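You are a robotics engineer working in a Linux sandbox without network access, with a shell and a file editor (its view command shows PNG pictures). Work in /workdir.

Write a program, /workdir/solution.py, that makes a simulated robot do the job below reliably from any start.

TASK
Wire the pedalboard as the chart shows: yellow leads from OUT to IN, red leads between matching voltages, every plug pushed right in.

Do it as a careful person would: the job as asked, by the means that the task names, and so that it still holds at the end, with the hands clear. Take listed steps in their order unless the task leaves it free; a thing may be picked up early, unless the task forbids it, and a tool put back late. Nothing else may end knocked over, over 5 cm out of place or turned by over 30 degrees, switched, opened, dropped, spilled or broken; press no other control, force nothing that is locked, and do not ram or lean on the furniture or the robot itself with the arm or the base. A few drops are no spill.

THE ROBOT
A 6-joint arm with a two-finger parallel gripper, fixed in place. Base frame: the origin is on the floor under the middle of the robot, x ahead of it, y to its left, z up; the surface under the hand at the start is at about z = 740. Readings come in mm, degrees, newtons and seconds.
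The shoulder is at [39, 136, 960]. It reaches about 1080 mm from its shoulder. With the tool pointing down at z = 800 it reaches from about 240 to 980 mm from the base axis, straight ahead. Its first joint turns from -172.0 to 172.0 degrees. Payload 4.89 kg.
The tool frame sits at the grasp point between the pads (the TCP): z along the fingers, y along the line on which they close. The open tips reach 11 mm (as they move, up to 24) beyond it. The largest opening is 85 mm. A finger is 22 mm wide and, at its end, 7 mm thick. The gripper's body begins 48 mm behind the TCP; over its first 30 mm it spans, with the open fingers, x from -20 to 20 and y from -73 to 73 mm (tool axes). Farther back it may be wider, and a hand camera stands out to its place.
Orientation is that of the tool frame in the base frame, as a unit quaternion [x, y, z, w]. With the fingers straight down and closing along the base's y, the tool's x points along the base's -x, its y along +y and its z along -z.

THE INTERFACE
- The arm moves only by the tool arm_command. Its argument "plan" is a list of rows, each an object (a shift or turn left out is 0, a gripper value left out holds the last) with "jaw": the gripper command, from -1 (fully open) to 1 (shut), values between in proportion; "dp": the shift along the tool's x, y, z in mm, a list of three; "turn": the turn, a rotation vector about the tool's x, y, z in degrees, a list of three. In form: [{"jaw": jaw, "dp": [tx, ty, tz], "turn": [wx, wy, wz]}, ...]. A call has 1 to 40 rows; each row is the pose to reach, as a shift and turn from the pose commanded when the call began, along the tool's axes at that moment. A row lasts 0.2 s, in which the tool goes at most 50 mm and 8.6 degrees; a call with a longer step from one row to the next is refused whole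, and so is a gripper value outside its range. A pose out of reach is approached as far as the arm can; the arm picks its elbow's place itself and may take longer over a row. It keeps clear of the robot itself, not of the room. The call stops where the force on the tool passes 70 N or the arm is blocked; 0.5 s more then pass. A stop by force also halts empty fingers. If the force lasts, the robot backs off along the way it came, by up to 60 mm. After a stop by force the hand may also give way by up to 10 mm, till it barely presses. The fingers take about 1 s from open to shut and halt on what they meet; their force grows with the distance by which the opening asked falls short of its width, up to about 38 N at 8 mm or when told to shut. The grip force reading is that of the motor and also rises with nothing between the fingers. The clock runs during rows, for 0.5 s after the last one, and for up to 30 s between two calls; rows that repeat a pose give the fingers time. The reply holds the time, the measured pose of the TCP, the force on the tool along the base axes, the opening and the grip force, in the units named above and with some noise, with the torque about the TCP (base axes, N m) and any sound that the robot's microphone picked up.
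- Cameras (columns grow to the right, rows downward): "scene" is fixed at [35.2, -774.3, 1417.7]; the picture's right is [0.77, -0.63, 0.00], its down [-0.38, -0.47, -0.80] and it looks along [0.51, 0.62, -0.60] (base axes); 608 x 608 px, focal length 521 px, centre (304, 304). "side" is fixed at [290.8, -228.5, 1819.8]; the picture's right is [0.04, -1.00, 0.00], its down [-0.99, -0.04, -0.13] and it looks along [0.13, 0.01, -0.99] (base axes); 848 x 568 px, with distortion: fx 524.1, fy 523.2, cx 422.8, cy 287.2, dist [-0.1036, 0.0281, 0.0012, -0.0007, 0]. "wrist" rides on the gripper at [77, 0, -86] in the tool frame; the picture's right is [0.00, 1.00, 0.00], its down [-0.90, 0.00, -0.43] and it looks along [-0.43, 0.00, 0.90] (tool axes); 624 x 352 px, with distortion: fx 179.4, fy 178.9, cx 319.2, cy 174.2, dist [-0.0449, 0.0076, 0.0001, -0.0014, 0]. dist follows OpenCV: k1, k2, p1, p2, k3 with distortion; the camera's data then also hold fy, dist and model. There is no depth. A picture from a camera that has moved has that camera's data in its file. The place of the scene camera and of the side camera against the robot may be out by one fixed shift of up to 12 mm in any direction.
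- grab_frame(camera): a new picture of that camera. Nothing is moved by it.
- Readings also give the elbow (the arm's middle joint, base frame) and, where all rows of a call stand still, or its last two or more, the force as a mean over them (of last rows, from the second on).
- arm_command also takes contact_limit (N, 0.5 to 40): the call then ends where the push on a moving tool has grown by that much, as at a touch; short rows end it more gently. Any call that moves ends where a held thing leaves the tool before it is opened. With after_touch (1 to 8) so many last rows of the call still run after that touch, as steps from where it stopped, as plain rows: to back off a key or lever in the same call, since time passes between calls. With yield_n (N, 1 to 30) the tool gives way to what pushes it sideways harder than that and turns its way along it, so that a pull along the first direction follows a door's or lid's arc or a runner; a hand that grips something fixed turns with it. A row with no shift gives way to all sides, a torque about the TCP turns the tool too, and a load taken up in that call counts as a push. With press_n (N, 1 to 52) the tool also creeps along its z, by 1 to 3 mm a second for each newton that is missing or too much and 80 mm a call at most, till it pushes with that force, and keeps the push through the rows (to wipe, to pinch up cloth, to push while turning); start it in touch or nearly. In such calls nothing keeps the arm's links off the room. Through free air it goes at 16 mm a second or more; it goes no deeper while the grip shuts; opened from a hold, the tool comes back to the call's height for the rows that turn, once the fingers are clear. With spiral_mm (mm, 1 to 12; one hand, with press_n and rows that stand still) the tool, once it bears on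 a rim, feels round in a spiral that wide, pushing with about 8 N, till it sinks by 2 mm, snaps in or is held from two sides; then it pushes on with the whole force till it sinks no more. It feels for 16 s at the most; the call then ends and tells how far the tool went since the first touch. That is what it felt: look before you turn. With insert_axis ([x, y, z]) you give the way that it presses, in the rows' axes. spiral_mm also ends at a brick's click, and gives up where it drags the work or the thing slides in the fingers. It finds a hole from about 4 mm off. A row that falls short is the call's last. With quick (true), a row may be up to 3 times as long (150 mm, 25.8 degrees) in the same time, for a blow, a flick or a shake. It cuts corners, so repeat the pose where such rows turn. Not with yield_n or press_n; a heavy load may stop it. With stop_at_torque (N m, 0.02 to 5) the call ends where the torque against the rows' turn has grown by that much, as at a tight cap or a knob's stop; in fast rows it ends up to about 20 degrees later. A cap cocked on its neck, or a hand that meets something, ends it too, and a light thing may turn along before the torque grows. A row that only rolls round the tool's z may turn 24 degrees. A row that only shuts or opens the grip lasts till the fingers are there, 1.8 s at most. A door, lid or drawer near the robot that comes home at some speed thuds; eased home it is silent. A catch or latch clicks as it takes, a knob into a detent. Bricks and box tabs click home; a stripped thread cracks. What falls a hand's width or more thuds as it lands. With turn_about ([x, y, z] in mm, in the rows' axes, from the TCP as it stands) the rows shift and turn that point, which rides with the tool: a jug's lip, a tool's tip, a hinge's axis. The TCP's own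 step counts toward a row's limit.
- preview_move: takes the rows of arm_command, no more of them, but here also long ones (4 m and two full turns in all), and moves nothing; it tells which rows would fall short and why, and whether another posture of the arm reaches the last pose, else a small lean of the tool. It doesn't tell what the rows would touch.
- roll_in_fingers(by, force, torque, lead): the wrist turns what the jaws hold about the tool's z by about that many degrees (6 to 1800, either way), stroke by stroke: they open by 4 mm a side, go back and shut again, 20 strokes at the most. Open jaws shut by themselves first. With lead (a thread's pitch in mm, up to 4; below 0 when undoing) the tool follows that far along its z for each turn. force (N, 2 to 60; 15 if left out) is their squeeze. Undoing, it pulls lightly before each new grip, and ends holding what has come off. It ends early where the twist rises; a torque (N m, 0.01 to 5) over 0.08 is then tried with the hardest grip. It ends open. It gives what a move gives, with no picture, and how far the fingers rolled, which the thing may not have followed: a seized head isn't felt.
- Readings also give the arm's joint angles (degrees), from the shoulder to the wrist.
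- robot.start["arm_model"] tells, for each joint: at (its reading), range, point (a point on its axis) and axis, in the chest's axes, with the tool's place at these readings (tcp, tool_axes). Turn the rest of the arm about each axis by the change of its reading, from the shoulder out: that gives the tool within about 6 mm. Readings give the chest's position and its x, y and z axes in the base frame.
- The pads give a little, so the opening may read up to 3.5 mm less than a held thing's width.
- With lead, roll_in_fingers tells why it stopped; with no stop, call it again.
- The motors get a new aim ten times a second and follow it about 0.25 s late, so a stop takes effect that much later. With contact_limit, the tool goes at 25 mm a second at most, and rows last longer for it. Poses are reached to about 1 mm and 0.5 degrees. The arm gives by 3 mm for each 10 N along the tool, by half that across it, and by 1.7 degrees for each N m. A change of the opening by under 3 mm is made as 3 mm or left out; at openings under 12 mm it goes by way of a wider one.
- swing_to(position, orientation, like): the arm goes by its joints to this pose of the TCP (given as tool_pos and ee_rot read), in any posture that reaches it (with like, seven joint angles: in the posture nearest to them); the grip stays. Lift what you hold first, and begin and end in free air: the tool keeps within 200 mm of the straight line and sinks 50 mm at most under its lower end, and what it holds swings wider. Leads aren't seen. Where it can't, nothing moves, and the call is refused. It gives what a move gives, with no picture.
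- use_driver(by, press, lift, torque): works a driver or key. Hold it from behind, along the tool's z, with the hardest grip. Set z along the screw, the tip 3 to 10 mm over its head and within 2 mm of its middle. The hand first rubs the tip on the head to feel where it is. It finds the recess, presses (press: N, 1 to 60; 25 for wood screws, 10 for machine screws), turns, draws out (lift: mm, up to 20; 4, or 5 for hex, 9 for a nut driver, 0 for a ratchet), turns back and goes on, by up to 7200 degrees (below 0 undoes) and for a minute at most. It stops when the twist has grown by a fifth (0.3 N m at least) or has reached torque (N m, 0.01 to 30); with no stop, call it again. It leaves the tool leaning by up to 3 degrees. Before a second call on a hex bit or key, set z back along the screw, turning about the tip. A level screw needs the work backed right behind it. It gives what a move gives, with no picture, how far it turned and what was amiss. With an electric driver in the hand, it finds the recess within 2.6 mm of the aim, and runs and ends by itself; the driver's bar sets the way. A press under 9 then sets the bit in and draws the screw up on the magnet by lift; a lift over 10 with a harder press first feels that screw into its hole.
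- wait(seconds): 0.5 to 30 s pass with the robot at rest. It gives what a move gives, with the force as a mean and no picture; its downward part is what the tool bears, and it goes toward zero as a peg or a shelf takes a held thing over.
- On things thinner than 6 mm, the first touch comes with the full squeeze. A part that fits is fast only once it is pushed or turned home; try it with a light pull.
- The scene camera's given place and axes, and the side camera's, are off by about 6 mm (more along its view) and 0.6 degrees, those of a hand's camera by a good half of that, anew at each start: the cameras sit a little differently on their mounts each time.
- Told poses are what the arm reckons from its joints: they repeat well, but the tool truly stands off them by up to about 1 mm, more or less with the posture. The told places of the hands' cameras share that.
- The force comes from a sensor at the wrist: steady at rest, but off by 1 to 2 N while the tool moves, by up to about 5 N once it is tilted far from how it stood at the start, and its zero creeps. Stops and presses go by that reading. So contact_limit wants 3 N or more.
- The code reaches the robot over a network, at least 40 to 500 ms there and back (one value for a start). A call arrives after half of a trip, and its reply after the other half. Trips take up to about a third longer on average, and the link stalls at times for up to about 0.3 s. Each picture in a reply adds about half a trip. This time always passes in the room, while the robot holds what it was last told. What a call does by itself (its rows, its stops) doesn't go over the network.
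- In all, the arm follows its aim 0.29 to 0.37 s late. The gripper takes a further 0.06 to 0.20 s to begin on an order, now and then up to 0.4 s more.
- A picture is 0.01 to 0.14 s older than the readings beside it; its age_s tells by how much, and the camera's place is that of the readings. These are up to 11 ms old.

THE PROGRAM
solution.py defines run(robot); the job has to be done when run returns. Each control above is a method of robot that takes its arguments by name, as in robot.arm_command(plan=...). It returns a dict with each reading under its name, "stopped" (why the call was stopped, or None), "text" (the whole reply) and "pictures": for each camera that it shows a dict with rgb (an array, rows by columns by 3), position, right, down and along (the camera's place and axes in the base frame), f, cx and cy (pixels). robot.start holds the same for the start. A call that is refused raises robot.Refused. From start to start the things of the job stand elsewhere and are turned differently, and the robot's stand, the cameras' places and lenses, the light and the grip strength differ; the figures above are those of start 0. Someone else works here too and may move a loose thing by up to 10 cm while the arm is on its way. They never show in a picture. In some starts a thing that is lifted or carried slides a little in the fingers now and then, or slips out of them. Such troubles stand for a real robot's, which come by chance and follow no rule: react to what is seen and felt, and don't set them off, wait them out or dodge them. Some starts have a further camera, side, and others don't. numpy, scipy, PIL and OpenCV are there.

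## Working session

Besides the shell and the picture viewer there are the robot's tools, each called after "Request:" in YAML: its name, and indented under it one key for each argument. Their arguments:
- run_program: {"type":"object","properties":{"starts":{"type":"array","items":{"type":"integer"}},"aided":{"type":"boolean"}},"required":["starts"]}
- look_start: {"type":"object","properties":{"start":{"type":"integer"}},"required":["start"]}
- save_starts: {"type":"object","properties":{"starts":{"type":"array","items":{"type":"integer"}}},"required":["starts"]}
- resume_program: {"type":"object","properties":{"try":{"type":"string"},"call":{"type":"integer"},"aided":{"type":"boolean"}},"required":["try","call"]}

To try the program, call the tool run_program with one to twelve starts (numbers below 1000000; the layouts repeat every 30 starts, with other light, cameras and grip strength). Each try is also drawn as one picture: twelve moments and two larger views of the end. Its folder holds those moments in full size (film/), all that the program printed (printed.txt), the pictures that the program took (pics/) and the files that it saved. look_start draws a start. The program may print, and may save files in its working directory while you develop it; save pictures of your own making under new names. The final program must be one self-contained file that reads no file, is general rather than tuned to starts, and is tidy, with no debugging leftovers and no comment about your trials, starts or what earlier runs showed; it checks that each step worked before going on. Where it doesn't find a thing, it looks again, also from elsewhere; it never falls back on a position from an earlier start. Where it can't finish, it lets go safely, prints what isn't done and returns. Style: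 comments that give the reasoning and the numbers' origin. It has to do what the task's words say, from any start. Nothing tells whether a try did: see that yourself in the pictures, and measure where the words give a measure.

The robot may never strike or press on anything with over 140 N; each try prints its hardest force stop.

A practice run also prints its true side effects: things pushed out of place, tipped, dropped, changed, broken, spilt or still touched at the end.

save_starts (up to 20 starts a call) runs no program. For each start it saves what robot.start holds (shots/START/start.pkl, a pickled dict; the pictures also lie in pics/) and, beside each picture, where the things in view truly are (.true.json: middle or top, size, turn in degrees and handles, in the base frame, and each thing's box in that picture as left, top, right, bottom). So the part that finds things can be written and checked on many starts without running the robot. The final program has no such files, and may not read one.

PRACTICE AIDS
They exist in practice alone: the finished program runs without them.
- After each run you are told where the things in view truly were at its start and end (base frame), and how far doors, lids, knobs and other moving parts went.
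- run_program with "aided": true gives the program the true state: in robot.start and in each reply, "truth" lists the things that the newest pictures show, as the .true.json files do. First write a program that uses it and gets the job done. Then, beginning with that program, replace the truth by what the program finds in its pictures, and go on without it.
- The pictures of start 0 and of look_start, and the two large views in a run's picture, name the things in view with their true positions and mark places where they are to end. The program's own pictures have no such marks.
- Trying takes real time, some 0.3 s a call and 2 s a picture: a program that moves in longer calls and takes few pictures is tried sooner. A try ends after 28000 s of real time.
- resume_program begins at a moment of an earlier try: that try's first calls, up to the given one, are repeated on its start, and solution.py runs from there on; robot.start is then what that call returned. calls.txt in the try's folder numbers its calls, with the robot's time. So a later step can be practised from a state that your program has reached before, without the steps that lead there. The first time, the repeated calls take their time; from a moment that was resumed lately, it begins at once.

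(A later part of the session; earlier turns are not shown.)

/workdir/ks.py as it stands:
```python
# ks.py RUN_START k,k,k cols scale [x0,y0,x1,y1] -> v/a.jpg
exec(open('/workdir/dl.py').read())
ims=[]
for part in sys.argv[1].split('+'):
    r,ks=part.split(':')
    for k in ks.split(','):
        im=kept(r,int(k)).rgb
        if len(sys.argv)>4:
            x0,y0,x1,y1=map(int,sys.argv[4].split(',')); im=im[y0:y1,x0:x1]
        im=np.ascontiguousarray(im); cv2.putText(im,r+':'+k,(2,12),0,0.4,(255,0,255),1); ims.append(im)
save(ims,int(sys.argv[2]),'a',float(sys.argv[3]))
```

```bash
cd /workdir; cat src/35_plan.py; cat src/dev.py; cat ev.py
```

```text
# ---------------------------------------------------------------------------------------------
# Planning: routes, viewpoints, grasps, and where to lay things.
# ---------------------------------------------------------------------------------------------
GRASP_ANGLES = (36.0, 42.0, 48.0)       # steeper suits the table, flatter suits the sockets
FETCH_ANGLES = (55.0, 72.0, 90.0)       # from either end, for a plug that is only to be moved
HOVER = 4.0                             # a pin's height over its socket before it goes in
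APPROACH = 45.0                         # the last, straight part of the way to a plug

Grasp = namedtuple('Grasp', 'score pose approach direct')
Lean = namedtuple('Lean', 'score azimuth')
Load = namedtuple('Load', 'plug anchor hang', defaults=(None, 0.0))


def work_opening(kind):
    """6 mm to spare on each side of a barrel."""
    return 2 * kind.radius + 12.0


def route_slack(room, positions, rots, opening, load, skip):
    """How much room there is at each pose of a route, for the arm and for what it carries.

    The table counts as higher by the leads on it, and cords count less than hard things.
    """
    free = room.clearance(positions, rots, opening, skip=skip)
    slack = [free.pads + 2, free.rest - 2, np.maximum(free.table - 12, np.minimum(free.table, 2)),
             np.maximum(free.cords, 0.3 * free.cords) + 6, free.wrist + 6]
    if load:
        tip, tail = positions + rots @ load.plug.tip, positions + rots @ load.plug.tail
        slack += [room.distance(tip, skip=skip), tip[:, 2] - room.table, room.cord_distance(tip, skip) + 6]
        if load.anchor is not None:
            slack.append(load.plug.kind.cord - 10 - np.linalg.norm(tail - load.anchor, axis=1))
        if load.hang:
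            below = positions[:, None] - np.linspace(0.5, 1.0, 4)[:, None] * load.hang * UP
            gaps = np.minimum(room.distance(below), room.cord_distance(below))
            slack.append(np.maximum(np.minimum(gaps, below[..., 2] - room.table).min(1) - 8, 0))
    return np.min(slack, 0)


def route_cost(room, corners, opening, load=None, skip=()):
    """Infinite if the route through these poses is tighter on the way than at its ends."""
    positions, rots = interpolate([corners[0], *corners], 15.0, 4.0)
    slack = route_slack(room, positions, rots, opening, load, skip)
    if slack[3:].min(initial=9.0) < np.clip(min(slack[0], slack[-1]), -8.0, 2.0) - 2.0:
        return np.inf
    # The arm cuts corners at speed, so 20 mm of room is worth a detour. Loops of cord catch on
    # fingers that go across, far less on those that go up or down.
    across = np.linalg.norm(np.diff((positions + TIP * rots[..., 2])[:, :2], axis=0), axis=1)
    return (len(slack) + 2 * len(corners) + 0.03 * np.sum(np.maximum(20 - slack, 0) ** 2)
            + 0.04 * (across + 1) @ room.tangle(positions, rots)[1:])


def cheapest(room, routes, opening, load=None, skip=()):
    """The best of some routes, without its first pose; None if none of them is free."""
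    costs = [route_cost(room, corners, opening, load, skip) for corners in routes]
    return routes[np.argmin(costs)][1:] if np.isfinite(min(costs)) else None


def turning_along(points, first, last, rest=None, share=0.0):
    """Poses along a chain of points, the hand's angles going from first to last. If rest is given
    (azimuths at both ends, pitch), they pass through that, which takes this share of the way."""
    lengths = np.cumsum([0.0, *np.linalg.norm(np.diff(points, axis=0), axis=1) + 1e-3])
    knots, angles = [0.0, 1.0], [first, last]
    if rest:
        knots, angles = [0.0, share, 1 - share, 1.0], [first, (rest[0], rest[2], 0), (rest[1], rest[2], 0), last]
    stops = np.union1d(lengths / lengths[-1], knots)
    positions = np.stack([np.interp(stops, lengths / lengths[-1], column) for column in np.transpose(points)], 1)
    return list(zip(positions, hand_rotation(*(np.interp(stops, knots, column) for column in np.transpose(angles)))))


def plan_route(room, start, goal, opening, load=None, skip=(), via=()):
    """The corners of the cheapest of some up-across-down routes, or None if none of them is free.

    Near the robot the arm reaches best with the fingers straight down, and far from it with the
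    hand leaning toward it, so some routes pass through these postures.
    """
    first, last = hand_angles(*start), hand_angles(*goal)
    heights = [(z, z) for z in room.board.origin[2] + np.array([-99, 50, 110, 170, 230, 300])]
    heights += [(start[0][2] + a, goal[0][2] + b) for a, b in ((40, 40), (100, 0), (0, 100), (40, 150))]
    heights = {(max(low, start[0][2]), max(high, goal[0][2])) for low, high in heights}
    turns = [(None, 0.0), *itertools.product([(first[0], last[0], 0.0), (180.0, 180.0, -35.0)], (0.01, 0.35))]
    routes = []
    for (low, high), turn in itertools.product(sorted(heights), turns):
        corners = turning_along([(*start[0][:2], low), *via, (*goal[0][:2], high)], first, last, *turn)
        routes.append([start, *corners[int(low == start[0][2]):len(corners) - int(high == goal[0][2])], goal])
    return (cheapest(room, routes, opening, load, skip)
            or cheapest(room, detours(start, goal, via), opening, load, skip))


def detours(start, goal, via):
    """Routes for far out, where the stretched arm can't turn the hand: it turns nearer the robot."""
    routes = []
    for nearer, higher, lift in grid((120, 240), (80, 160, 240), (5, 50, 110)):
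        ends = [position + higher * UP - nearer * unit((position - SHOULDER) * (1, 1, 0))
                for position in (start[0], *via, goal[0])]
        if via:
            ends[0][2] = ends[1][2] = via[0][2]
        routes.append([start, shifted(start, lift * UP), *turning_along(ends, hand_angles(*start), hand_angles(*goal)),
                       shifted(goal, lift * UP), goal])
    return routes


def plan_carry(room, start, goal, load):
    """The route for a power lead's second plug: up over the first, round, and down from behind.

    A slack cord beside a leaning hand catches on the fingers' knuckles. So the hand stays upright,
    with the cord hanging below it, until the cord's other end is at its back.
    """
    first, last = hand_angles(*start), hand_angles(*goal)
    u, v, _ = room.board.to_local([load.anchor, goal[0]]).T
    routes = []
    for height, pitch in itertools.product((255.0, 220.0, 185.0), (10.0, 0.0, -12.0)):
        apex = room.board.to_base([u[0], v[0], height])
        behind = room.board.to_base([u.mean(), v.max() + 20, 175.0])
        routes.append([start, (apex, hand_rotation(first[0], pitch)), (apex, hand_rotation(last[0], pitch)),
                       (behind, hand_rotation(last[0], min(pitch, last[1] / 2))), shifted(goal, 100 * UP), goal])
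    return next((corners[1:] for corners in routes if np.isfinite(route_cost(room, corners, 12.0, load))), None)


def plan_view(room, target, distance, opening, now, wish):
    """The free pose with a clear sight of the target that scores most, by wish(sights) less the
    hand's turn to get there; None if there is none."""
    angles = grid(np.arange(0, 360, 15), np.arange(-45, 46, 15))
    poses = viewpoint(target, distance, *angles.T)
    sights = unit(target - poses[0] - poses[1] @ CAMERA)
    slack = route_slack(room, *poses, opening, None, ())
    line = target - sights[:, None] * np.linspace(18, distance, 16)[:, None]
    turns = np.abs(hand_angles(*poses) - hand_angles(*now)).sum(1)
    score = (wish(sights) - turns / 600 - 0.03 * np.maximum(25 - slack, 0) - 0.04 * room.tangle(*poses)
             - 0.15 * np.maximum(8 - room.distance(line).min(1), 0) - 0.02 * np.maximum(Posture(*poses).span - 740, 0))
    best = np.argmax(np.where(slack > 8, score, -np.inf))
    return (poses[0][best], poses[1][best]) if slack[best] > 8 else None


def plan_lean(room, held, name, wish, spread):
    """A score, and the azimuth near wish to which the hand can lean while it plugs in here;
    None if there is no room for it."""
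    leans = wish + np.arange(-spread, spread + 1, 7.5)
    faces = room.board.socket(name) + np.array([0.0, 20.0, 45.0])[:, None, None] * UP
    positions, rots = upright_pose(held, faces, leans)
    free = room.clearance(positions, np.broadcast_to(rots, (3, *rots.shape)), 2 * held.kind.radius + 8, skip=(name,))
    slack = np.min([free.pads + 4, free.rest, np.maximum(free.cords, 0.3 * free.cords) + 8, free.wrist + 3], (0, 1))
    stretch = np.maximum(heading(leans)[:, 0], 0)       # leaning away from the robot
    score = np.where(slack > 3, np.minimum(slack, 10) - 0.03 * np.abs(leans - wish) - 6 * stretch, -np.inf)
    return Lean(score.max(), leans[np.argmax(score)]) if slack.max() > 3 else None


def plan_grasp(room, plug, name, loose, views, wish=None, skip=()):
    """The best direct grasp (one to put the plug into this socket with), else the best of any kind;
    None if there is none. At an outlet a steep grasp would bring the camera down on the pack;
    at the pedals it can be as steep as lets the fingers pass over the knobs.

    Where a loose plug lies too close, a finger is wedged in between: half of its thickness on a
    barrel's round flank rolls that aside. For this the hand goes off the middle.
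    """
    reversed_plug = Plug(plug.kind, plug.middle, -plug.axis)
    spacings = [(loose, (0.0,))]
    if any(np.linalg.norm(other.middle - plug.middle) < 70 for other in loose):
        thinned = [replace(other, kind=replace(other.kind, radius=other.kind.radius - 3.5)) for other in loose]
        spacings.append((thinned, (-9.0, -7.0, -5.0, -3.0, 0.0, 3.0, 5.0, 7.0, 9.0)))
    depths = (10.0, plug.kind.radius - 0.7, plug.kind.radius - 2.0)
    steep = () if name in OUTLETS else (55.0,) if plug.kind is YELLOW else (54.0, 58.0)
    for direct, ends, angles in ((True, [plug], GRASP_ANGLES + steep), (False, [plug, reversed_plug], FETCH_ANGLES)):
        for spacing in spacings:
            grasps = [Grasp(*best_side(room, *choice, *spacing, views, wish, skip), direct)
                      for choice in itertools.product(ends, angles, depths)]
            best = max(grasps, key=lambda grasp: grasp.score)
            if np.isfinite(best.score):
                return best
    return None


def best_side(room, plug, angle, depth, loose, offsets, views, wish, skip):
    """Score, pose and approach of the best way round a plug to take it, with the hand off its
    middle by one of the offsets, and near the azimuth wish."""
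    kind = plug.kind
    up, aside = axes(plug.axis, UP + 1e-3 * room.board.v).T[:2]
    turns = [0.0] if plug.middle[2] < room.table + 20 else np.radians(np.arange(0.0, 360.0, 15.0))
    turns, off = grid(turns, offsets).T
    sides = np.cos(turns)[:, None] * up + np.sin(turns)[:, None] * aside
    positions, rots = grasp_pose(plug, sides, angle, depth)
    positions = positions + off[:, None] * rots[..., 1]
    approaches = APPROACH * unit(sides + UP)
    way = positions + np.array([0.0, 0.3, 0.65, 1.0])[:, None, None] * approaches
    free = room.clearance(way, np.broadcast_to(rots, (4, *rots.shape)), work_opening(kind), loose, skip)
    free = Clearance(*np.min(free, 1))
    score = (1.5 * np.minimum(free.pads, 4) + 0.8 * np.minimum(free.rest, 12) + 0.3 * np.minimum(free.cords, 0)
             + 0.2 * np.minimum(free.wrist - 15, 0) + 1.2 * min(depth, kind.radius) + 0.3 * depth - 0.15 * angle)
    if wish is not None:
        score -= 0.06 * np.abs(wrap(azimuth_of(rots[..., 0]) - wish))
    if off.any():       # from 5.5 mm on, a finger comes down on the flank of this plug too
        score -= 10 + 0.2 * np.abs(off) + 1.6 * np.maximum(np.abs(off) - 5.5, 0)
        for other in loose:     # none may come between the fingers as well
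            score[segment_distance(positions + TIP * rots[..., 2], other.face, other.tail) < 15] = -np.inf
    else:               # cords that lie where the pads come down would be pinched along
        landing = grid((-PAD, -PAD / 2), (-1, 1), (TIP - 6, TIP)) * (1, work_opening(kind) / 2, 1)
        landing = positions[:, None] + landing @ np.swapaxes(rots, 1, 2)
        score -= 8 * (clutter(views, landing) * (landing[..., 2] < room.table + 12)).max(1)
    # If it must, the wrist may brush a patch lead's arch, which springs back from a third of its height.
    fits = (free.pads > -1.0) & (free.rest > 2) & (free.table > 0) & (free.wrist > -28) & (rots[:, 2, 2] < -0.25)
    score = np.where(fits, score, -np.inf)
    index = np.argmax(score)
    return score[index], (positions[index], rots[index]), approaches[index]


def ease_of_taking(room, plug, name, loose, spread):
    """How well a plug that is to be laid like this can be taken, should its cord turn it by spread."""
    grasps = [plan_grasp(room, Plug(plug.kind, plug.middle - 10 * plug.axis, heading(azimuth_of(plug.axis) + turn)),
                         name, loose, []) for turn in (-spread, 0, spread)]
    return np.mean([grasp.score if grasp and grasp.direct else -10.0 for grasp in grasps])


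def plan_put_down(room, held, name, now, loose, views):
    """Poses that lay a whole lead on a bare part of the table, its cord trailing; None if there is none."""
    kind, places = held.kind, []
    trail = kind.cord / 2 + 30
    area = box_points((-trail, -60, -kind.radius), (60, 60, -kind.radius), 6)
    for u, v, turn in grid((-440, -380, -320, -260, 260, 320, 380, 440), np.arange(-180, 181, 45), range(0, 360, 30)):
        plug = Plug(kind, room.board.to_base([u, v, kind.radius - BOARD_HEIGHT]), heading(room.board.facing + turn))
        spot = plug.middle + area @ axes(UP, plug.axis).T
        if room.distance(spot[::7]).min() > 5:
            places.append((150 * bare(views, spot).mean() - np.linalg.norm(plug.middle - now) / 40, plug))
    ways = []
    for score, plug in sorted(places, key=lambda place: -place[0]):
        down = lying_pose(held, plug.middle + 1.5 * UP, azimuth_of(plug.axis))
        way = [shifted(down, kind.hang * UP - 0.6 * trail * plug.axis), shifted(down, 25 * UP - 15 * plug.axis), down]
        if route_slack(room, *interpolate([way[0], *way], 15.0), work_opening(kind), None, ()).min() > 0:
            ways.append((score + 2 * ease_of_taking(room, plug, name, loose, 35), way))
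        if len(ways) == 30:
            break
    return max(ways, key=lambda way: way[0])[1] if ways else None


def laying_places(room, first, second, loose, views, bearings):
    """Where a power lead's free end can lie while the other is in the first socket, each with a
    score for how well it can be taken to the second; the best first.

    Its cord turns it till it points away from the socket, and lets it lie 240 mm from there.
    """
    socket, places = room.board.socket(first), []
    for away in heading(bearings):
        plug = Plug(RED, np.append((socket + 240 * away)[:2], room.table + RED.radius), away)
        spot = plug.middle + box_points((-40, -20, 0), (70, 20, 0), 4) @ axes(UP, away).T
        cord = socket + np.linspace(15, 150, 20)[:, None] * away + 35 * UP
        # Nearer the robot than the pedals, the table may end.
        if (room.board.to_local(spot)[:, 1].min() > -110 and room.distance(spot).min() > 5
                and min(room.distance(cord, skip=(first,)).min(), room.cord_distance(cord, (first,)).min()) > 6):
            places.append((ease_of_taking(room, plug, second, loose, 10) - 60 * clutter(views, spot).mean(), plug))
    return sorted(places, key=lambda place: -place[0])


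def plan_laying(room, first, second, loose, views, held):
    """For a power lead on its way to the first socket: how its free end will lie, the hand's
    lean at the socket, and the way there; None if there is none.

    The free end is dragged behind the plug that is held. The cord has to leave the hand at its
    back, so the hand must be able to lean the other way.
    """
    plans = []
    for score, laid in laying_places(room, first, second, loose, views, np.arange(0.0, 360.0, 7.5)):
        lean = plan_lean(room, held, first, azimuth_of(-laid.axis), 60)
        over = room.board.socket(first) + (RED.pin + HOVER) * UP
        way = lean and plan_drag(room, held, laid, upright_pose(held, over, lean.azimuth))
        if way:
            plans.append((score + 0.5 * lean.score, laid, lean.azimuth, way))
    return max(plans, key=lambda plan: plan[0])[1:] if plans else None


def plan_turning(room, first, second, loose, views, held, start):
    """For a free end that is held the wrong way: the poses that lay it down again, nearby if
    that can be, so that it can be taken the right way; None if there are none."""
    anchor = room.plug_in(first, RED).tail
    bearing = azimuth_of(start[0] - anchor)
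    for spread in (30.0, 180.0):
        for score, laid in laying_places(room, first, second, loose, views, bearing + np.arange(-spread, spread, 7.5)):
            down = lying_pose(held, laid.middle + 1.5 * UP, azimuth_of(laid.axis))
            free = room.clearance(*down, work_opening(RED), loose)
            if score > -5 and min(free.pads, free.rest, free.wrist + 20) > 2:
                corners = plan_route(room, start, shifted(down, 25 * UP), 12.0, Load(held, anchor), (first,))
                if corners:
                    return [*corners, shifted(down, 10 * UP), down]
    return None


def plan_drag(room, held, laid, hover):
    """Poses that lower a hanging plug to the table beyond laid, tip it over and drag it there."""
    touch = laid.tip + 25 * laid.axis
    tipped, end = touch + (RED.hang - 40) * UP - 15 * laid.axis, hover[0] + 12 * UP
    points = [touch + (RED.hang + 20) * UP, tipped, 0.3 * tipped + 0.7 * end, end]
    last, ways = hand_angles(*hover), []
    for share, pitch in itertools.product((0.0, 0.5, 1.0), (last[1], 0.0)):
        first = (last[0] + share * (180.0 - last[0]), pitch, 0.0)
        way = [*turning_along(points[:3], first, last), (points[3], hover[1]), hover]
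        slack = route_slack(room, *interpolate([way[0], *way], 15.0, 4.0), 12.0, Load(held), ())
        if slack.min() > 1:
            ways.append((share + np.mean(np.maximum(20 - slack, 0)), len(ways), way))
    return min(ways)[2] if ways else None


import pickle as _pk, time as _tm
_KEPT=[0]; _T=[_tm.time(),_tm.process_time()]
_LOG=[None]
def log(*a):
    if _LOG[0] is None: _LOG[0]=open('log.txt','a',buffering=1)
    print(*a,file=_LOG[0])
_STD=('time','tool_pos','ee_rot','ft_force','torque','gripper_width','gripper_force','joint angles','elbow','chest position','chest axes',"joints allow a turn about the tool's z of",'mean force')
def trace(arm,n,options):
    L=arm.reading; extra=[l[:150] for l in L['text'].split('\n') if l.split(':')[0] not in _STD+('stops so far',)]
    o={k:(np.round(v,2).tolist() if not isinstance(v,bool) else v) for k,v in options.items() if k!='insert_axis'}
    now=[_tm.time(),_tm.process_time()]
    log('   t%.0f (%.1f/%.1f) %dr'%(L['time'],now[0]-_T[0],now[1]-_T[1],n),o or '','p',L['tool_pos'],'F',arm.force.round(1).tolist(),'w',L['gripper_width'],'e%.1f/%.2f'%(np.linalg.norm(arm.measured[0]-arm.pose[0]),np.degrees(Rotation.from_matrix(arm.measured[1].T@arm.pose[1]).magnitude())),extra or '')
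    _T[:]=now
def keep(arm,picture,camera):
    _KEPT[0]+=1
    d={k:v for k,v in picture.items() if k!='rgb'}
    d['jpg']=cv2.imencode('.png',picture['rgb'])[1]
    d.update(camera=camera,correction=arm.correction,gains=arm.gains,tool=arm.measured,width=arm.width,time=arm.reading['time'],truth=getattr(arm,'truth',None))
    _pk.dump(d,open('k%03d.pkl'%_KEPT[0],'wb')); log('   k%03d'%_KEPT[0],camera)

def show(room,p):
    m=room.board.to_local(p.middle); a=p.axis@room.board.rot
    return '(%.0f %.0f %.1f az%.0f el%.0f q%.2f)'%(*m,np.degrees(np.arctan2(-a[0],a[1]))%360,np.degrees(np.arcsin(a[2])),p.quality)

def _true(job,p):
    T=[t for t in (getattr(job.arm,'truth',None) or []) if t['name'].startswith(p.kind.colour) and t['name'].endswith('plug')]
    c=p.middle+p.axis*(10 if p.kind is YELLOW else 0)
    T=[t for t in T if np.linalg.norm(t['centre']-c)<25]
    return (min(T,key=lambda t:np.linalg.norm(t['centre']-c)),c) if T else (None,c)
def in_hand(job):
    t,c=_true(job,job.held.to_base(job.arm.measured)); r=job.arm.measured[1]
    return '' if t is None else 'true: out %.1f up %.1f tilt %d'%((t['centre']-c)@unit(r[:,0]*(1,1,0)),(t['centre']-c)[2],t['tilt'])
def true_miss(job,p):
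    t,c=_true(job,p)
    return '' if t is None else 'err %s at %s tilt %d'%(((c-t['centre'])@job.room.board.rot).round(1),job.room.board.to_local(t['centre']).round(),t['tilt'])
# ev.py RUN_START from_pattern nth before after : event lines round the nth match
import sys,glob,re
n=sys.argv[1].split('_'); L=open(glob.glob('runs/%03d_start%s'%(int(n[0]),n[1]))[0]+'/log.txt').read().split('\n')
idx=[i for i,l in enumerate(L) if re.search(sys.argv[2],l)][int(sys.argv[3])]
out=[]
for l in L[max(idx-int(sys.argv[4]),0):idx+int(sys.argv[5])]:
    if l.startswith('PUSH'): continue
    l=re.sub(r'\(\d+\.\d/\d+\.\d\) ','',l).replace("{'contact_limit': ",'{').replace(' wrist','').replace('the force on the tool','F').replace('the forearm leant on something, up to','leant').strip()
    if '-t' not in sys.argv and re.match(r't\d',l) and "['" not in l: continue
    if re.match(r'k\d+$',l) and out: out[-1]+=' >'+l
    else: out.append(l[:210])
print('\n'.join(out))
```

```bash
cd /workdir; grep -n SETBACK runs/025_start81/log.txt | head -20; python3 ev.py 25_81 'SETBACK' 0 45 25 -t | cut -c1-200
```

```text
627:SETBACK ('9V', 'FUZZ DC') the free end of the lead in 9V was not found
646:SETBACK ('9V', 'FUZZ DC') the plug is not where it was
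657:SETBACK ('9V', 'FUZZ DC') a move ended early (stopped in row 9: the force on the tool passed its limit at 87 N (the readings are from after the stop); the commanded pose is now the measured one)
692:SETBACK ('9V', 'FUZZ DC') a move ended early (stopped in row 10: the force on the tool passed its limit at 78 N (the readings are from after the stop); the commanded pose is now the measured one)
706:SETBACK ('9V', 'FUZZ DC') a move ended early (stopped in row 10: the force on the tool passed its limit at 77 N (the readings are from after the stop); the commanded pose is now the measured one)
730:SETBACK ('9V', 'FUZZ DC') no room to take the plug
849:SETBACK ('9V', 'FUZZ DC') no room to take the plug
862:SETBACK ('9V', 'FUZZ DC') no room to take the plug
875:SETBACK ('9V', 'FUZZ DC') no room to take the plug
888:SETBACK ('9V', 'FUZZ DC') no room to take the plug
901:SETBACK ('9V', 'FUZZ DC') no room to take the plug
914:SETBACK ('9V', 'FUZZ DC') no room to take the plug
t671 5r {8.0} p [479.3, 296.0, 763.9] F [2.1, 2.4, 1.6] w 24.4 e0.8/0.29
t673 2r  p [479.3, 296.0, 764.0] F [1.9, 2.4, 1.5] w 12.1 e0.8/0.29
LAY (277 228 -59.5 az309 el0 q1.00)
t685 40r  p [612.7, -324.3, 1093.6] F [0.4, 1.6, -0.2] w 12.1 e1.0/0.27
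t688 11r  p [787.7, -400.9, 1041.4] F [0.8, 1.5, 1.5] w 12.1 e0.7/0.22
t693 23r  p [643.6, -133.9, 848.0] F [0.8, 1.4, 1.3] w 12.1 e0.3/0.27 >k087
HOLD -8.375
t694 4r  p [643.2, -133.8, 837.2] F [-3.0, 4.1, 12.6] w 12.1 e4.2/0.56
t696 2r  p [643.4, -133.8, 833.9] F [-3.5, 4.0, 13.4] w 12.1 e4.4/0.66 ['heard: snap']
PROBE 0 0 3.3 [-0.1 -0.  -1.4] [-4.3  2.6 12.1]
t697 3r  p [643.1, -133.6, 833.8] F [-1.3, 3.1, 17.8] w 12.1 e7.3/0.85
t698 2r  p [643.2, -133.8, 834.0] F [-0.3, 1.3, 7.1] w 12.1 e1.9/0.47
t700 2r  p [643.2, -133.7, 833.9] F [1.1, 1.5, 1.9] w 20.5 e1.8/0.47
t701 3r  p [642.6, -147.2, 863.8] F [1.0, 1.4, 0.6] w 20.5 e1.9/0.27 >k088
STANDING 9V 0 -1.125 -0.1 1.03
t702 2r  p [642.4, -121.6, 907.3] F [1.2, -2.9, -7.5] w 20.5 e4.8/1.27
t704 2r {12.0} p [643.0, -123.3, 914.4] F [0.8, 1.1, -4.3] w 20.5 e0.0/0.00 ["stopped in row 1: F changed by as much as was asked; the commanded pose now lies on the row's line, as far along as the to
t705 2r  p [641.9, -120.9, 907.1] F [0.3, 1.9, -7.2] w 20.5 e0.9/0.27
t707 3r  p [642.0, -120.9, 907.2] F [0.2, 1.8, -7.4] w 20.5 e0.8/0.41
RESYNC [-0.4  0.7 -0.1]
t709 2r {12.0} p [642.2, -122.6, 913.2] F [1.1, 0.2, -5.2] w 20.5 e0.0/0.00 ["stopped in row 1: F changed by as much as was asked; the commanded pose now lies on the row's line, as far along as the to
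t710 2r  p [641.0, -120.2, 907.0] F [0.4, 0.8, -6.8] w 20.5 e1.2/0.25
t711 3r  p [641.1, -120.2, 907.1] F [0.4, 0.8, -6.7] w 20.5 e1.1/0.22
RESYNC [-0.9  0.7 -0.1]
t713 2r {12.0} p [641.5, -122.2, 913.1] F [0.7, 1.1, -4.8] w 20.5 e0.0/0.00 ["stopped in row 1: F changed by as much as was asked; the commanded pose now lies on the row's line, as far along as the to
t714 2r  p [640.1, -119.5, 906.1] F [0.8, 0.7, -6.0] w 20.5 e1.6/0.28
t715 3r  p [640.1, -119.4, 906.0] F [0.7, 0.6, -6.2] w 20.5 e1.7/0.28
RESYNC [-1.   0.8 -1.1]
t717 3r {12.0} p [639.7, -121.5, 913.4] F [1.6, 0.0, -5.5] w 20.5 e0.0/0.00 ["stopped in row 1: F changed by as much as was asked; the commanded pose now lies on the row's line, as far along as the to
t718 2r  p [639.3, -118.6, 904.9] F [-0.2, 1.6, -5.4] w 20.5 e1.6/0.57
t720 3r  p [639.3, -118.6, 904.9] F [0.0, 1.5, -5.2] w 20.5 e1.6/0.57
RESYNC [-0.8  0.8 -1.1]
t722 3r {12.0} p [639.4, -120.0, 911.5] F [1.9, 0.9, -4.8] w 20.5 e0.0/0.00 ["stopped in row 1: F changed by as much as was asked; the commanded pose now lies on the row's line, as far along as the to
t723 2r  p [638.4, -118.4, 904.4] F [0.6, 3.8, -5.5] w 20.5 e1.0/0.29
t724 3r  p [638.4, -118.4, 904.4] F [0.6, 3.6, -5.5] w 20.5 e1.0/0.29
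RESYNC [-0.9  0.2 -0.5]
t726 3r {12.0} p [638.8, -119.3, 911.0] F [0.8, 1.5, -5.1] w 20.5 e0.0/0.00 ["stopped in row 1: F changed by as much as was asked; the commanded pose now lies on the row's line, as far along as the to
t727 2r  p [637.6, -117.6, 903.7] F [-0.1, 4.1, -5.5] w 20.5 e1.3/0.47
t728 3r  p [637.6, -117.6, 903.7] F [-0.0, 3.9, -5.3] w 20.5 e1.3/0.47
RESYNC [-0.8  0.8 -0.7]
t730 2r {12.0} p [637.8, -118.8, 909.8] F [1.1, 2.3, -4.2] w 20.5 e0.0/0.00 ["stopped in row 1: F changed by as much as was asked; the commanded pose now lies on the row's line, as far along as the to
t731 2r  p [636.9, -116.6, 903.0] F [0.3, 4.0, -5.7] w 20.5 e1.4/0.40
SETBACK ('9V', 'FUZZ DC') the free end of the lead in 9V was not found >k089
t734 2r  p [637.2, -117.2, 902.3] F [0.7, 1.8, 0.1] w 26.4 e1.5/0.62
t735 1r  p [636.5, -119.1, 916.8] F [1.2, 1.2, -24.9] w 26.4 e7.1/3.16
t736 1r  p [635.1, -107.5, 948.3] F [-2.3, -3.2, -26.7] w 26.4 e7.6/3.79
t737 3r  p [635.2, -107.4, 948.5] F [-1.9, -3.4, -26.5] w 26.4 e7.3/3.79
RESYNC [-2.1 -4.  -5.7]
t740 1r {12.0} p [636.5, -109.6, 981.9] F [-0.5, 0.2, -28.0] w 26.4 e2.6/0.68
t743 14r  p [674.6, 99.0, 987.1] F [-1.5, 0.2, -31.4] w 26.4 e18.1/6.44
t745 2r {12.0} p [678.1, 119.2, 981.5] F [-2.5, 0.1, -31.1] w 26.4 e19.8/6.85 >k090
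t749 14r  p [610.7, -250.5, 930.1] F [0.1, 3.4, -24.7] w 26.0 e32.7/6.45 >k091
t751 6r  p [788.7, -365.3, 879.9] F [1.0, 8.1, -22.6] w 22.9 e15.0/4.93 >k092
SCAN red 277 228 ['(349 288 -59.5 az339 el0 q0.79)', '(334 97 -59.5 az258 el0 q0.71)']
t754 7r  p [622.4, -385.4, 842.7] F [33.2, 11.1, 24.3] w 25.5 e24.0/5.46 >k093
LOST (334 97 -59.5 az258 el0 q0.71) (334 97 -59.7 az258 el0 q0.18)
SETBACK ('9V', 'FUZZ DC') the plug is not where it was >k094
t760 19r  p [673.2, 99.2, 1032.2] F [-0.8, 0.6, 1.3] w 25.3 e37.5/5.79 ['heard: pop, thud']
t762 2r {12.0} p [672.8, 102.9, 995.5] F [-1.1, 0.7, 0.8] w 25.3 e36.6/5.65 >k095
t766 14r  p [609.6, -249.1, 928.1] F [-0.9, 0.1, 0.9] w 25.3 e35.0/5.67
```

```bash
cd /workdir; python3 ks.py 25_81:87,88,89,90,91,92 2 1.3 && echo ok; ls runs/025_start81 | grep -v '^k' ; ls runs/025_start81/film
```

```text
(1374, 1622, 3)
ok
calls.txt
film
film.png
log.txt
pics
printed.txt
solution.py
00_0s.png
01_54s.png
02_86s.png
03_140s.png
04_225s.png
05_324s.png
06_503s.png
07_668s.png
08_830s.png
09_1028s.png
10_1207s.png
11_1458s.png
```

View /workdir/v/a.jpg

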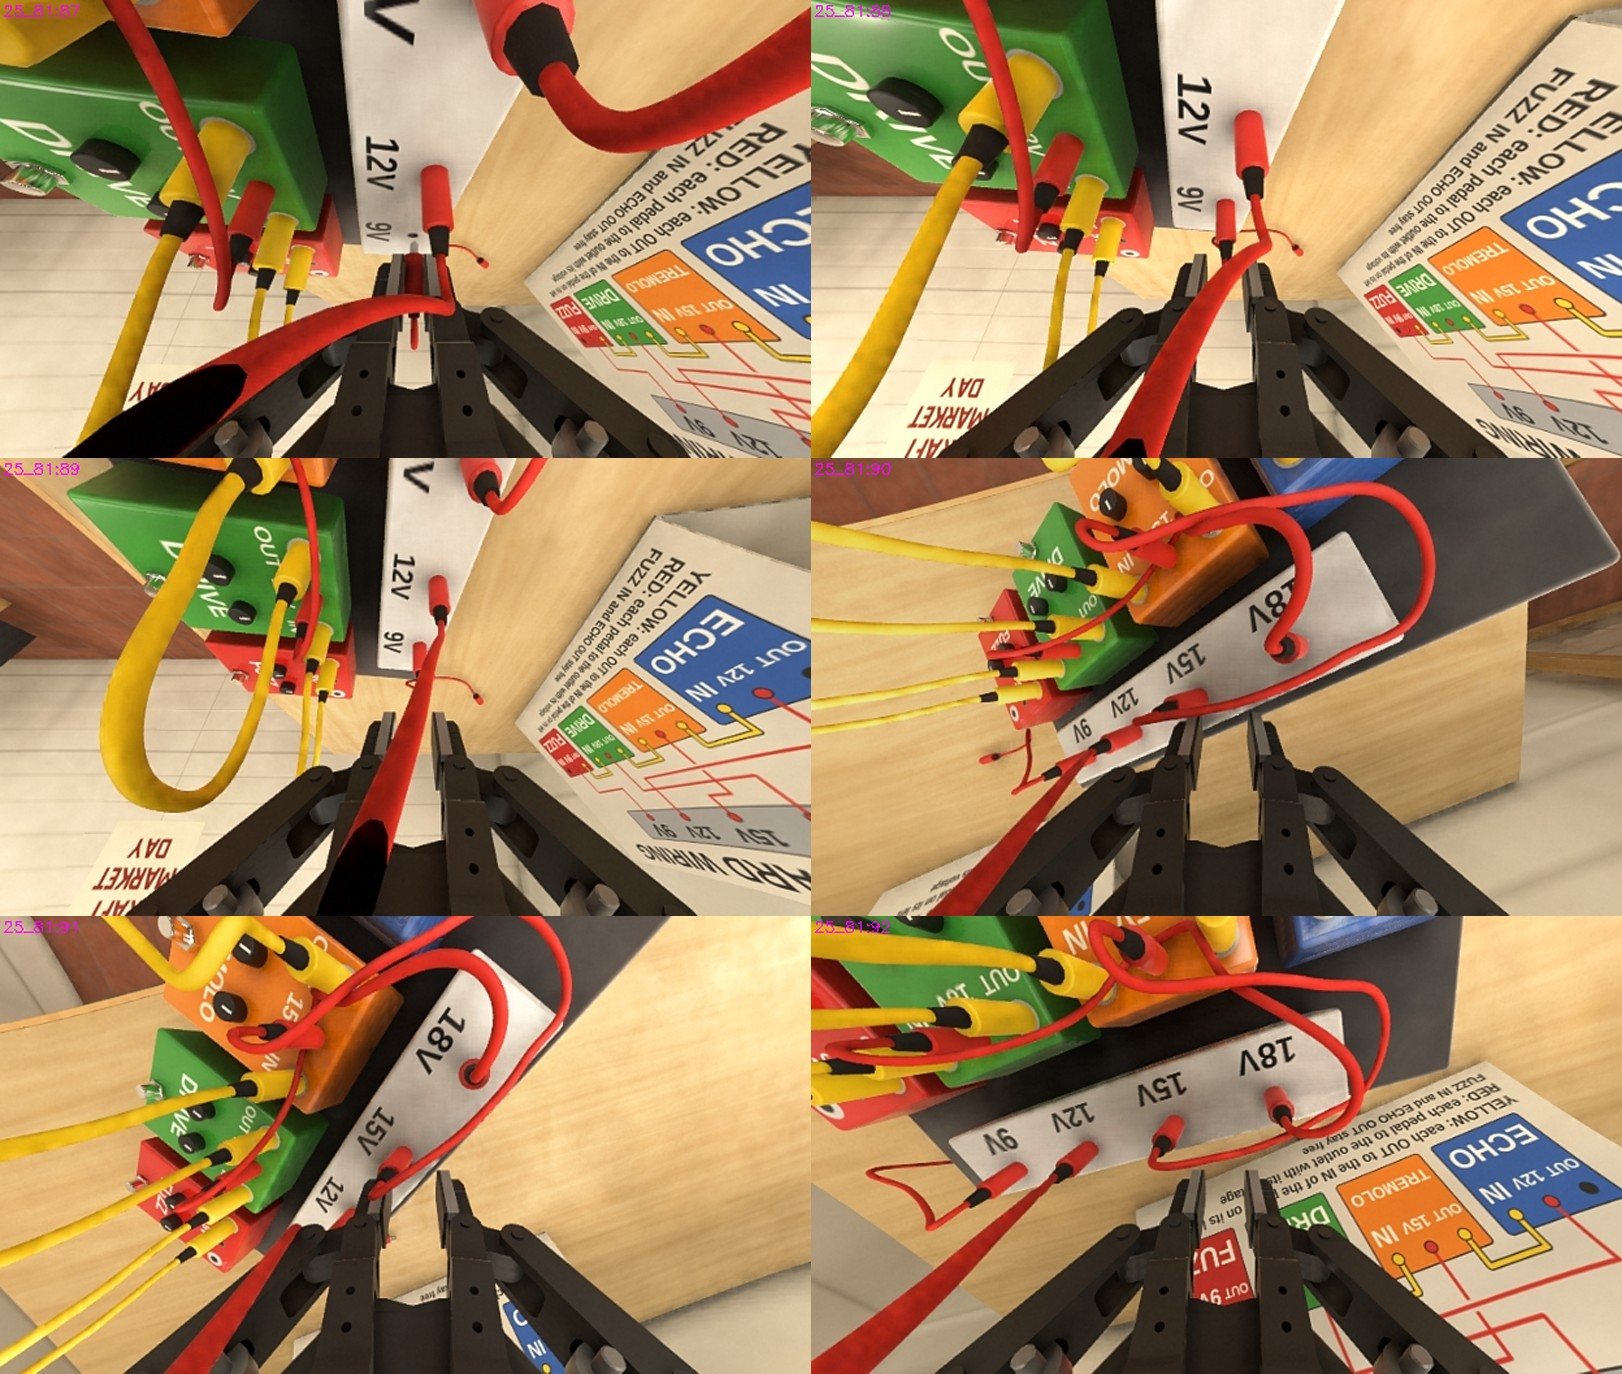

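```bash
cd /workdir; python3 ev.py 25_58 'SETBACK' 0 22 22 -t | cut -c1-170; echo ======; python3 ev.py 25_95 'SETBACK' 0 50 1 | cut -c1-200
```

```text
t86 5r  p [687.9, 91.6, 866.6] F [0.5, -0.9, -1.7] w 22.0 e2.8/0.30 >k016
STANDING ECHO IN 0 -0.375 0.1 0.98
t88 2r  p [662.0, 96.7, 912.4] F [0.0, -1.0, -1.5] w 22.0 e3.4/0.30
t89 3r  p [646.9, 46.2, 891.0] F [0.2, -0.6, -0.7] w 26.0 e0.6/0.25 >k017
STANDING TREMOLO OUT 0 -20.625 -0.5 0.95
GRASP 21.6 [179. -36.   0.] 36.0 True
t91 2r  p [668.6, 45.9, 867.7] F [0.3, -1.0, -1.4] w 26.0 e0.3/0.22
t92 5r {8.0} p [679.3, 45.8, 856.8] F [-0.3, -1.1, -0.7] w 26.0 e0.5/0.22
t94 2r  p [679.3, 45.8, 856.9] F [-0.0, -1.2, -0.6] w 14.4 e0.5/0.22
t95 3r  p [679.4, 45.9, 852.7] F [-1.0, -0.9, 5.8] w 14.4 e2.9/0.22
t97 3r  p [679.2, 45.9, 848.9] F [0.2, -1.0, 8.0] w 14.4 e4.1/0.32
t98 3r  p [679.6, 45.6, 847.4] F [-0.3, -0.7, 13.7] w 14.4 e6.8/0.41
t99 3r  p [679.6, 46.0, 847.0] F [-1.3, -0.7, 17.5] w 14.4 e8.6/0.65
t100 2r  p [679.9, 45.9, 847.1] F [1.0, -0.8, 3.6] w 14.4 e2.6/0.32 >k018
HOLD None
SETBACK ('ECHO IN', 'TREMOLO OUT') the plug sits askew in the fingers >k019
t103 2r  p [679.9, 45.9, 847.1] F [0.5, -1.0, -0.4] w 26.0 e2.6/0.32
t104 1r  p [679.0, 45.2, 865.0] F [0.5, -1.3, -1.3] w 26.0 e0.4/0.32
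t105 1r  p [664.2, 45.6, 894.9] F [0.3, -1.1, -0.9] w 26.0 e0.4/0.32
t108 12r  p [761.0, 150.9, 962.4] F [-0.2, 0.3, 0.2] w 26.0 e0.5/0.26 >k020
t111 10r  p [750.4, -226.7, 961.5] F [-0.3, 0.3, 0.0] w 26.0 e1.0/0.26 >k021
BOARD AT [-0.1  0.   0. ] -0.05 26 [ 2.8 -5.4  0. ]
t114 8r  p [647.8, 47.6, 890.9] F [0.5, -1.1, -1.2] w 26.0 e1.5/0.19 >k022
STANDING TREMOLO OUT 0 -10.875 -0.1 0.94
GRASP 21.6 [179. -36.   0.] 36.0 True
t116 2r  p [647.9, 45.8, 879.7] F [0.5, -0.6, -0.8] w 26.0 e0.9/0.19
t117 2r  p [668.2, 45.8, 857.3] F [-0.1, -0.7, -0.4] w 26.0 e0.7/0.19
t119 5r {8.0} p [677.8, 44.9, 846.5] F [0.0, -1.3, -0.9] w 26.0 e1.6/0.19
t120 2r  p [678.9, 45.4, 846.6] F [0.4, -1.5, -0.6] w 14.4 e0.7/0.22
t122 3r  p [678.6, 45.5, 846.5] F [-1.4, -1.2, 13.5] w 14.4 e6.4/0.37
t123 3r  p [678.5, 45.4, 846.4] F [-1.7, -1.1, 18.1] w 14.4 e8.5/0.62
======
SCAN red -258 -148 [] >k106
SCAN red -340 -40 [] >k107
SCAN red -340 130 ['(-208 121 -59.5 az309 el0 q0.64)', '(-213 130 -59.5 az296 el0 q0.57)'] >k108
SCAN red -520 30 [] >k109 >k110
BOARD red -130 0 [] >k111 >k112
BOARD red 130 0 [] >k113 >k114
BOARD red 0 0 [] >k115
SCAN red -110 -170 [] >k116
SCAN red 110 -170 [] >k117
SCAN red -150 200 [] >k118
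SCAN red 150 200 [] >k119
SCAN red 340 -40 [] >k120
SCAN red 340 130 []
SETBACK ('9V', 'FUZZ DC') no free red lead was found
```

```bash
cd /workdir; grep -n SETBACK runs/025_start58/log.txt | head -3; python3 ev.py 25_58 'SETBACK' 1 14 22 -t | cut -c1-170; python3 ks.py 25_58:18,19+25_95:106,108 2 1.3 && echo ok
```

```text
103:SETBACK ('ECHO IN', 'TREMOLO OUT') the plug sits askew in the fingers
628:SETBACK ('ECHO DC', '12V') no free route
641:SETBACK ('ECHO DC', '12V') no free route
t701 2r  p [695.0, 120.7, 858.4] F [1.7, -2.2, 4.3] w 7.6 e0.9/0.37
FELT 0.9
t703 2r  p [695.0, 120.7, 858.4] F [-0.3, -1.4, -0.5] w 20.4 e0.9/0.37
t705 5r  p [688.6, 119.5, 863.7] F [-0.5, -1.7, -1.2] w 20.4 e1.8/0.21 >k094
STANDING ECHO DC 0 -0.125 0.3 0.99
t706 2r  p [661.7, 116.3, 909.5] F [0.4, -1.5, -1.0] w 20.4 e2.4/0.21
t710 14r  p [831.9, 266.2, 883.1] F [-0.6, -0.8, 0.2] w 20.4 e1.1/0.11 >k095
SCAN red -369 115 ['(-356 137 -59.5 az65 el0 q1.04)']
t714 11r  p [826.5, 319.2, 821.5] F [0.8, -1.5, -2.6] w 24.4 e0.7/0.25 >k096
FIT 2 (-356 137 -60.3 az65 el1 q1.05)
SETBACK ('ECHO DC', '12V') no free route >k097
t718 9r  p [751.4, 117.5, 962.1] F [-0.4, -0.5, 0.2] w 24.4 e0.5/0.14 >k098
t722 14r  p [741.8, -259.0, 961.4] F [0.2, -0.3, 0.2] w 24.4 e0.8/0.14 >k099
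BOARD AT [-0.4  0.2  0. ] -0.12 5 [ 5.7 -6.9  0. ]
t728 20r  p [853.1, 252.7, 883.5] F [0.4, -0.9, 1.0] w 24.4 e1.1/0.12 >k100
SCAN red -356 137 ['(-356 137 -59.5 az64 el0 q1.04)']
t731 11r  p [827.3, 319.8, 821.1] F [0.6, -1.2, -1.4] w 24.4 e0.7/0.40 >k101
FIT 2 (-356 137 -60.1 az65 el0 q1.05)
SETBACK ('ECHO DC', '12V') no free route >k102
t735 9r  p [751.0, 117.5, 962.4] F [-0.6, -0.2, 0.3] w 24.4 e0.9/0.11 >k103
t739 14r  p [741.6, -259.6, 961.6] F [0.0, -0.3, 0.2] w 24.4 e1.0/0.11 >k104
BOARD AT [-0.3 -0.   0. ] -0.05 5 [ 5.6 -6.6  0. ]
t745 20r  p [853.2, 252.4, 882.9] F [0.1, -0.7, 0.7] w 24.4 e0.9/0.19 >k105
(916, 1622, 3)
ok
```

View /workdir/v/a.jpg

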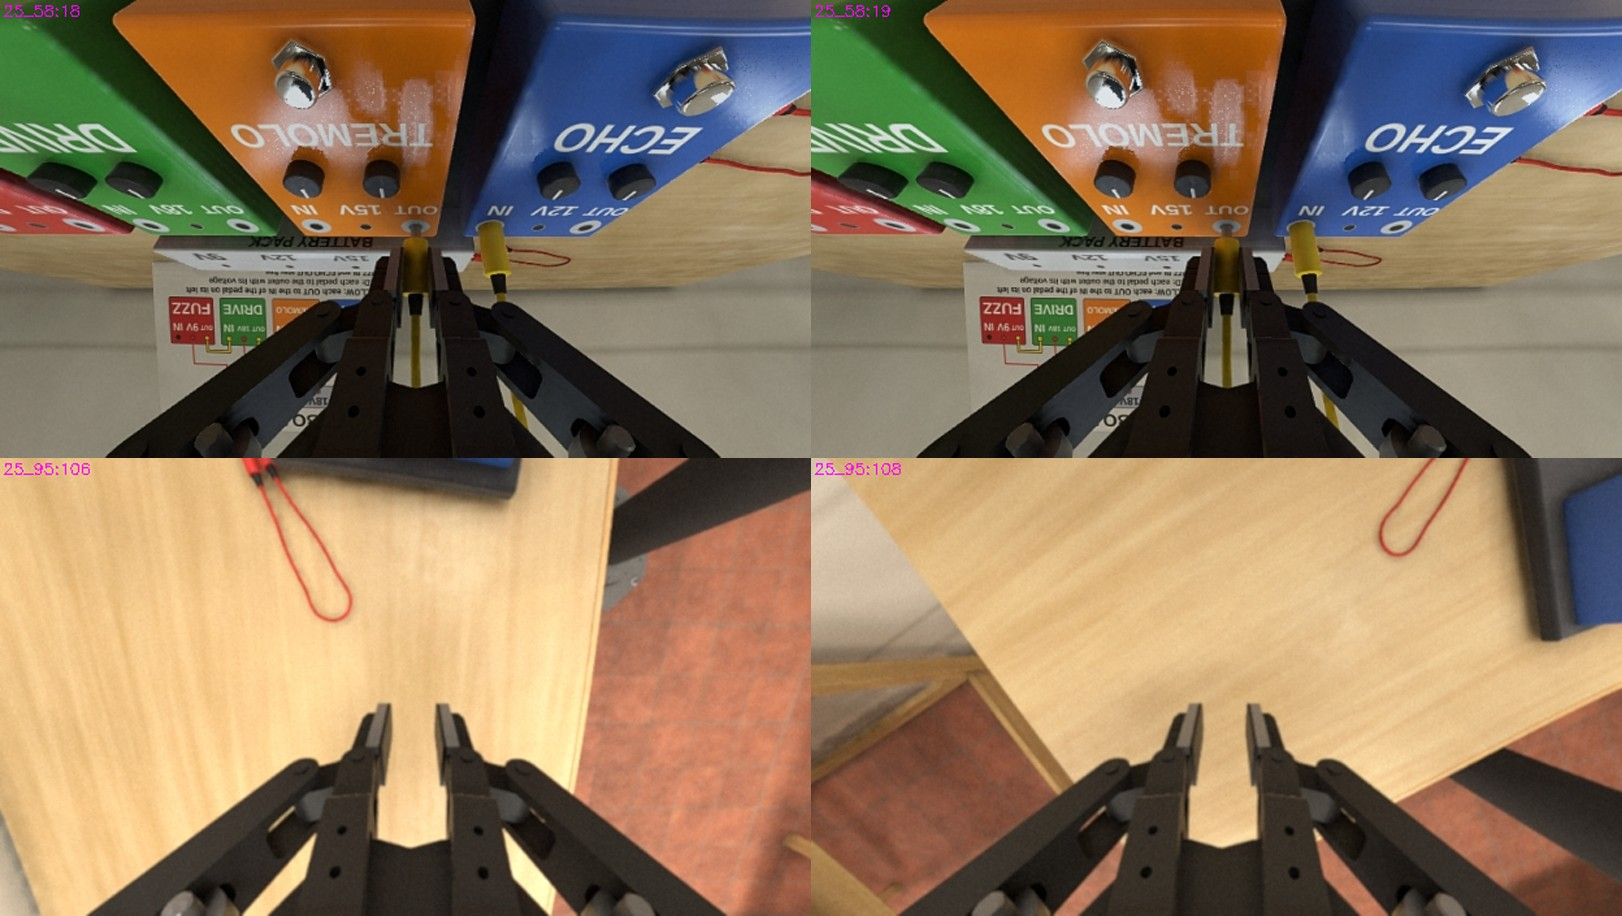

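```bash
cd /workdir; grep -E "^(SCAN red|LAY|GRASP|FIT|TURNED|PUT|   k)" runs/025_start95/log.txt | sed -n '/SCAN red/,$p' | tr -d '\n' | sed 's/   k/ k/g; s/ wrist//g; s/\(SCAN\|LAY\|GRASP\|FIT\)/\n\1/g' | head -32 | cut -c1-330
```

```text
SCAN red -340 -40 ['(-257 -148 -59.5 az270 el0 q1.02)', '(-258 -106 -59.5 az271 el0 q1.01)', '(-295 -27 -59.5 az281 el0 q0.99)', '(-287 -68 -59.5 az281 el0 q0.98)'] k067
SCAN red -340 130 ['(-259 261 -59.5 az316 el0 q0.99)', '(-287 -66 -59.5 az281 el0 q0.98)', '(-296 -26 -59.5 az280 el0 q0.98)', '(-224 176 -59.5 az257 el0 q0.96)'] k068
FIT 2 (-259 260 -60.1 az317 el-1 q0.97) k069
FIT 3 (-260 260 -60.2 az316 el1 q0.99)
GRASP 10.1 [308.  54.  -0.] 36.0 True 
LAY (-211 284 -59.5 az30 el0 q1.00) k070 k071 k072 k073 k074
SCAN red -211 284 ['(-229 298 -59.5 az26 el0 q0.99)'] k075
FIT 2 (-229 299 -60.6 az31 el-7 q0.84) k076
FIT 3 (-229 298 -60.3 az26 el-1 q0.99)
GRASP 12.3 [18. 32.  0.] 58.0 True  k077 k078 k079 k080 k081
SCAN red -264 -34 ['(-258 -148 -59.5 az270 el0 q1.01)', '(-259 -106 -59.5 az270 el0 q1.00)', '(-287 -68 -59.5 az281 el0 q1.00)', '(-295 -27 -59.5 az281 el0 q0.99)'] k082
SCAN red -340 -40 ['(-257 -148 -59.5 az270 el0 q1.03)', '(-258 -106 -59.5 az271 el0 q1.02)', '(-287 -68 -59.5 az281 el0 q1.00)', '(-295 -27 -59.5 az280 el0 q0.99)'] k083
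FIT 2 (-295 -27 -60.3 az280 el2 q1.01) k084
FIT 3 (-295 -27 -60.2 az281 el2 q1.02)
GRASP 10.1 [274.  54.  -0.] 36.0 True 
LAY (-151 284 -59.5 az30 el0 q1.00) k085 k086 k087
SCAN red -151 284 ['(-167 296 -59.5 az25 el0 q0.98)'] k088
FIT 2 (-168 297 -60.7 az24 el-1 q1.02) k089
FIT 3 (-167 296 -60.6 az25 el2 q1.01)
GRASP 6.5 [16. 32.  0.] 58.0 True  k090 k091 k092 k093 k094
SCAN red -268 -107 ['(-258 -148 -59.5 az270 el0 q1.00)', '(-259 -107 -59.5 az271 el0 q0.99)'] k095
SCAN red -340 -40 ['(-257 -147 -59.5 az270 el0 q1.02)', '(-258 -106 -59.5 az270 el0 q1.01)'] k096
FIT 2 (-259 -107 -60.3 az272 el-0 q1.01) k097
FIT 3 (-258 -107 -60.3 az271 el0 q1.02)
GRASP 10.1 [263.  54.  -0.] 36.0 True 
LAY (-390 -63 -59.5 az105 el0 q1.00) k098 k099 k100
SCAN red -390 -63 ['(-390 -109 -59.5 az108 el0 q0.97)'] k101
FIT 2 (-390 -109 -60.3 az109 el1 q1.00) k102
FIT 3 (-391 -110 -60.2 az109 el2 q1.00)
GRASP 10.1 [101.  54.   0.] 36.0 True  k103 k104 k105
SCAN red -258 -148 [] k106
```

```bash
cd /workdir; python3 ks.py 25_95:67,70,74,81,87,107 2 1.15 && echo ok
```

```text
(1215, 1436, 3)
ok
```

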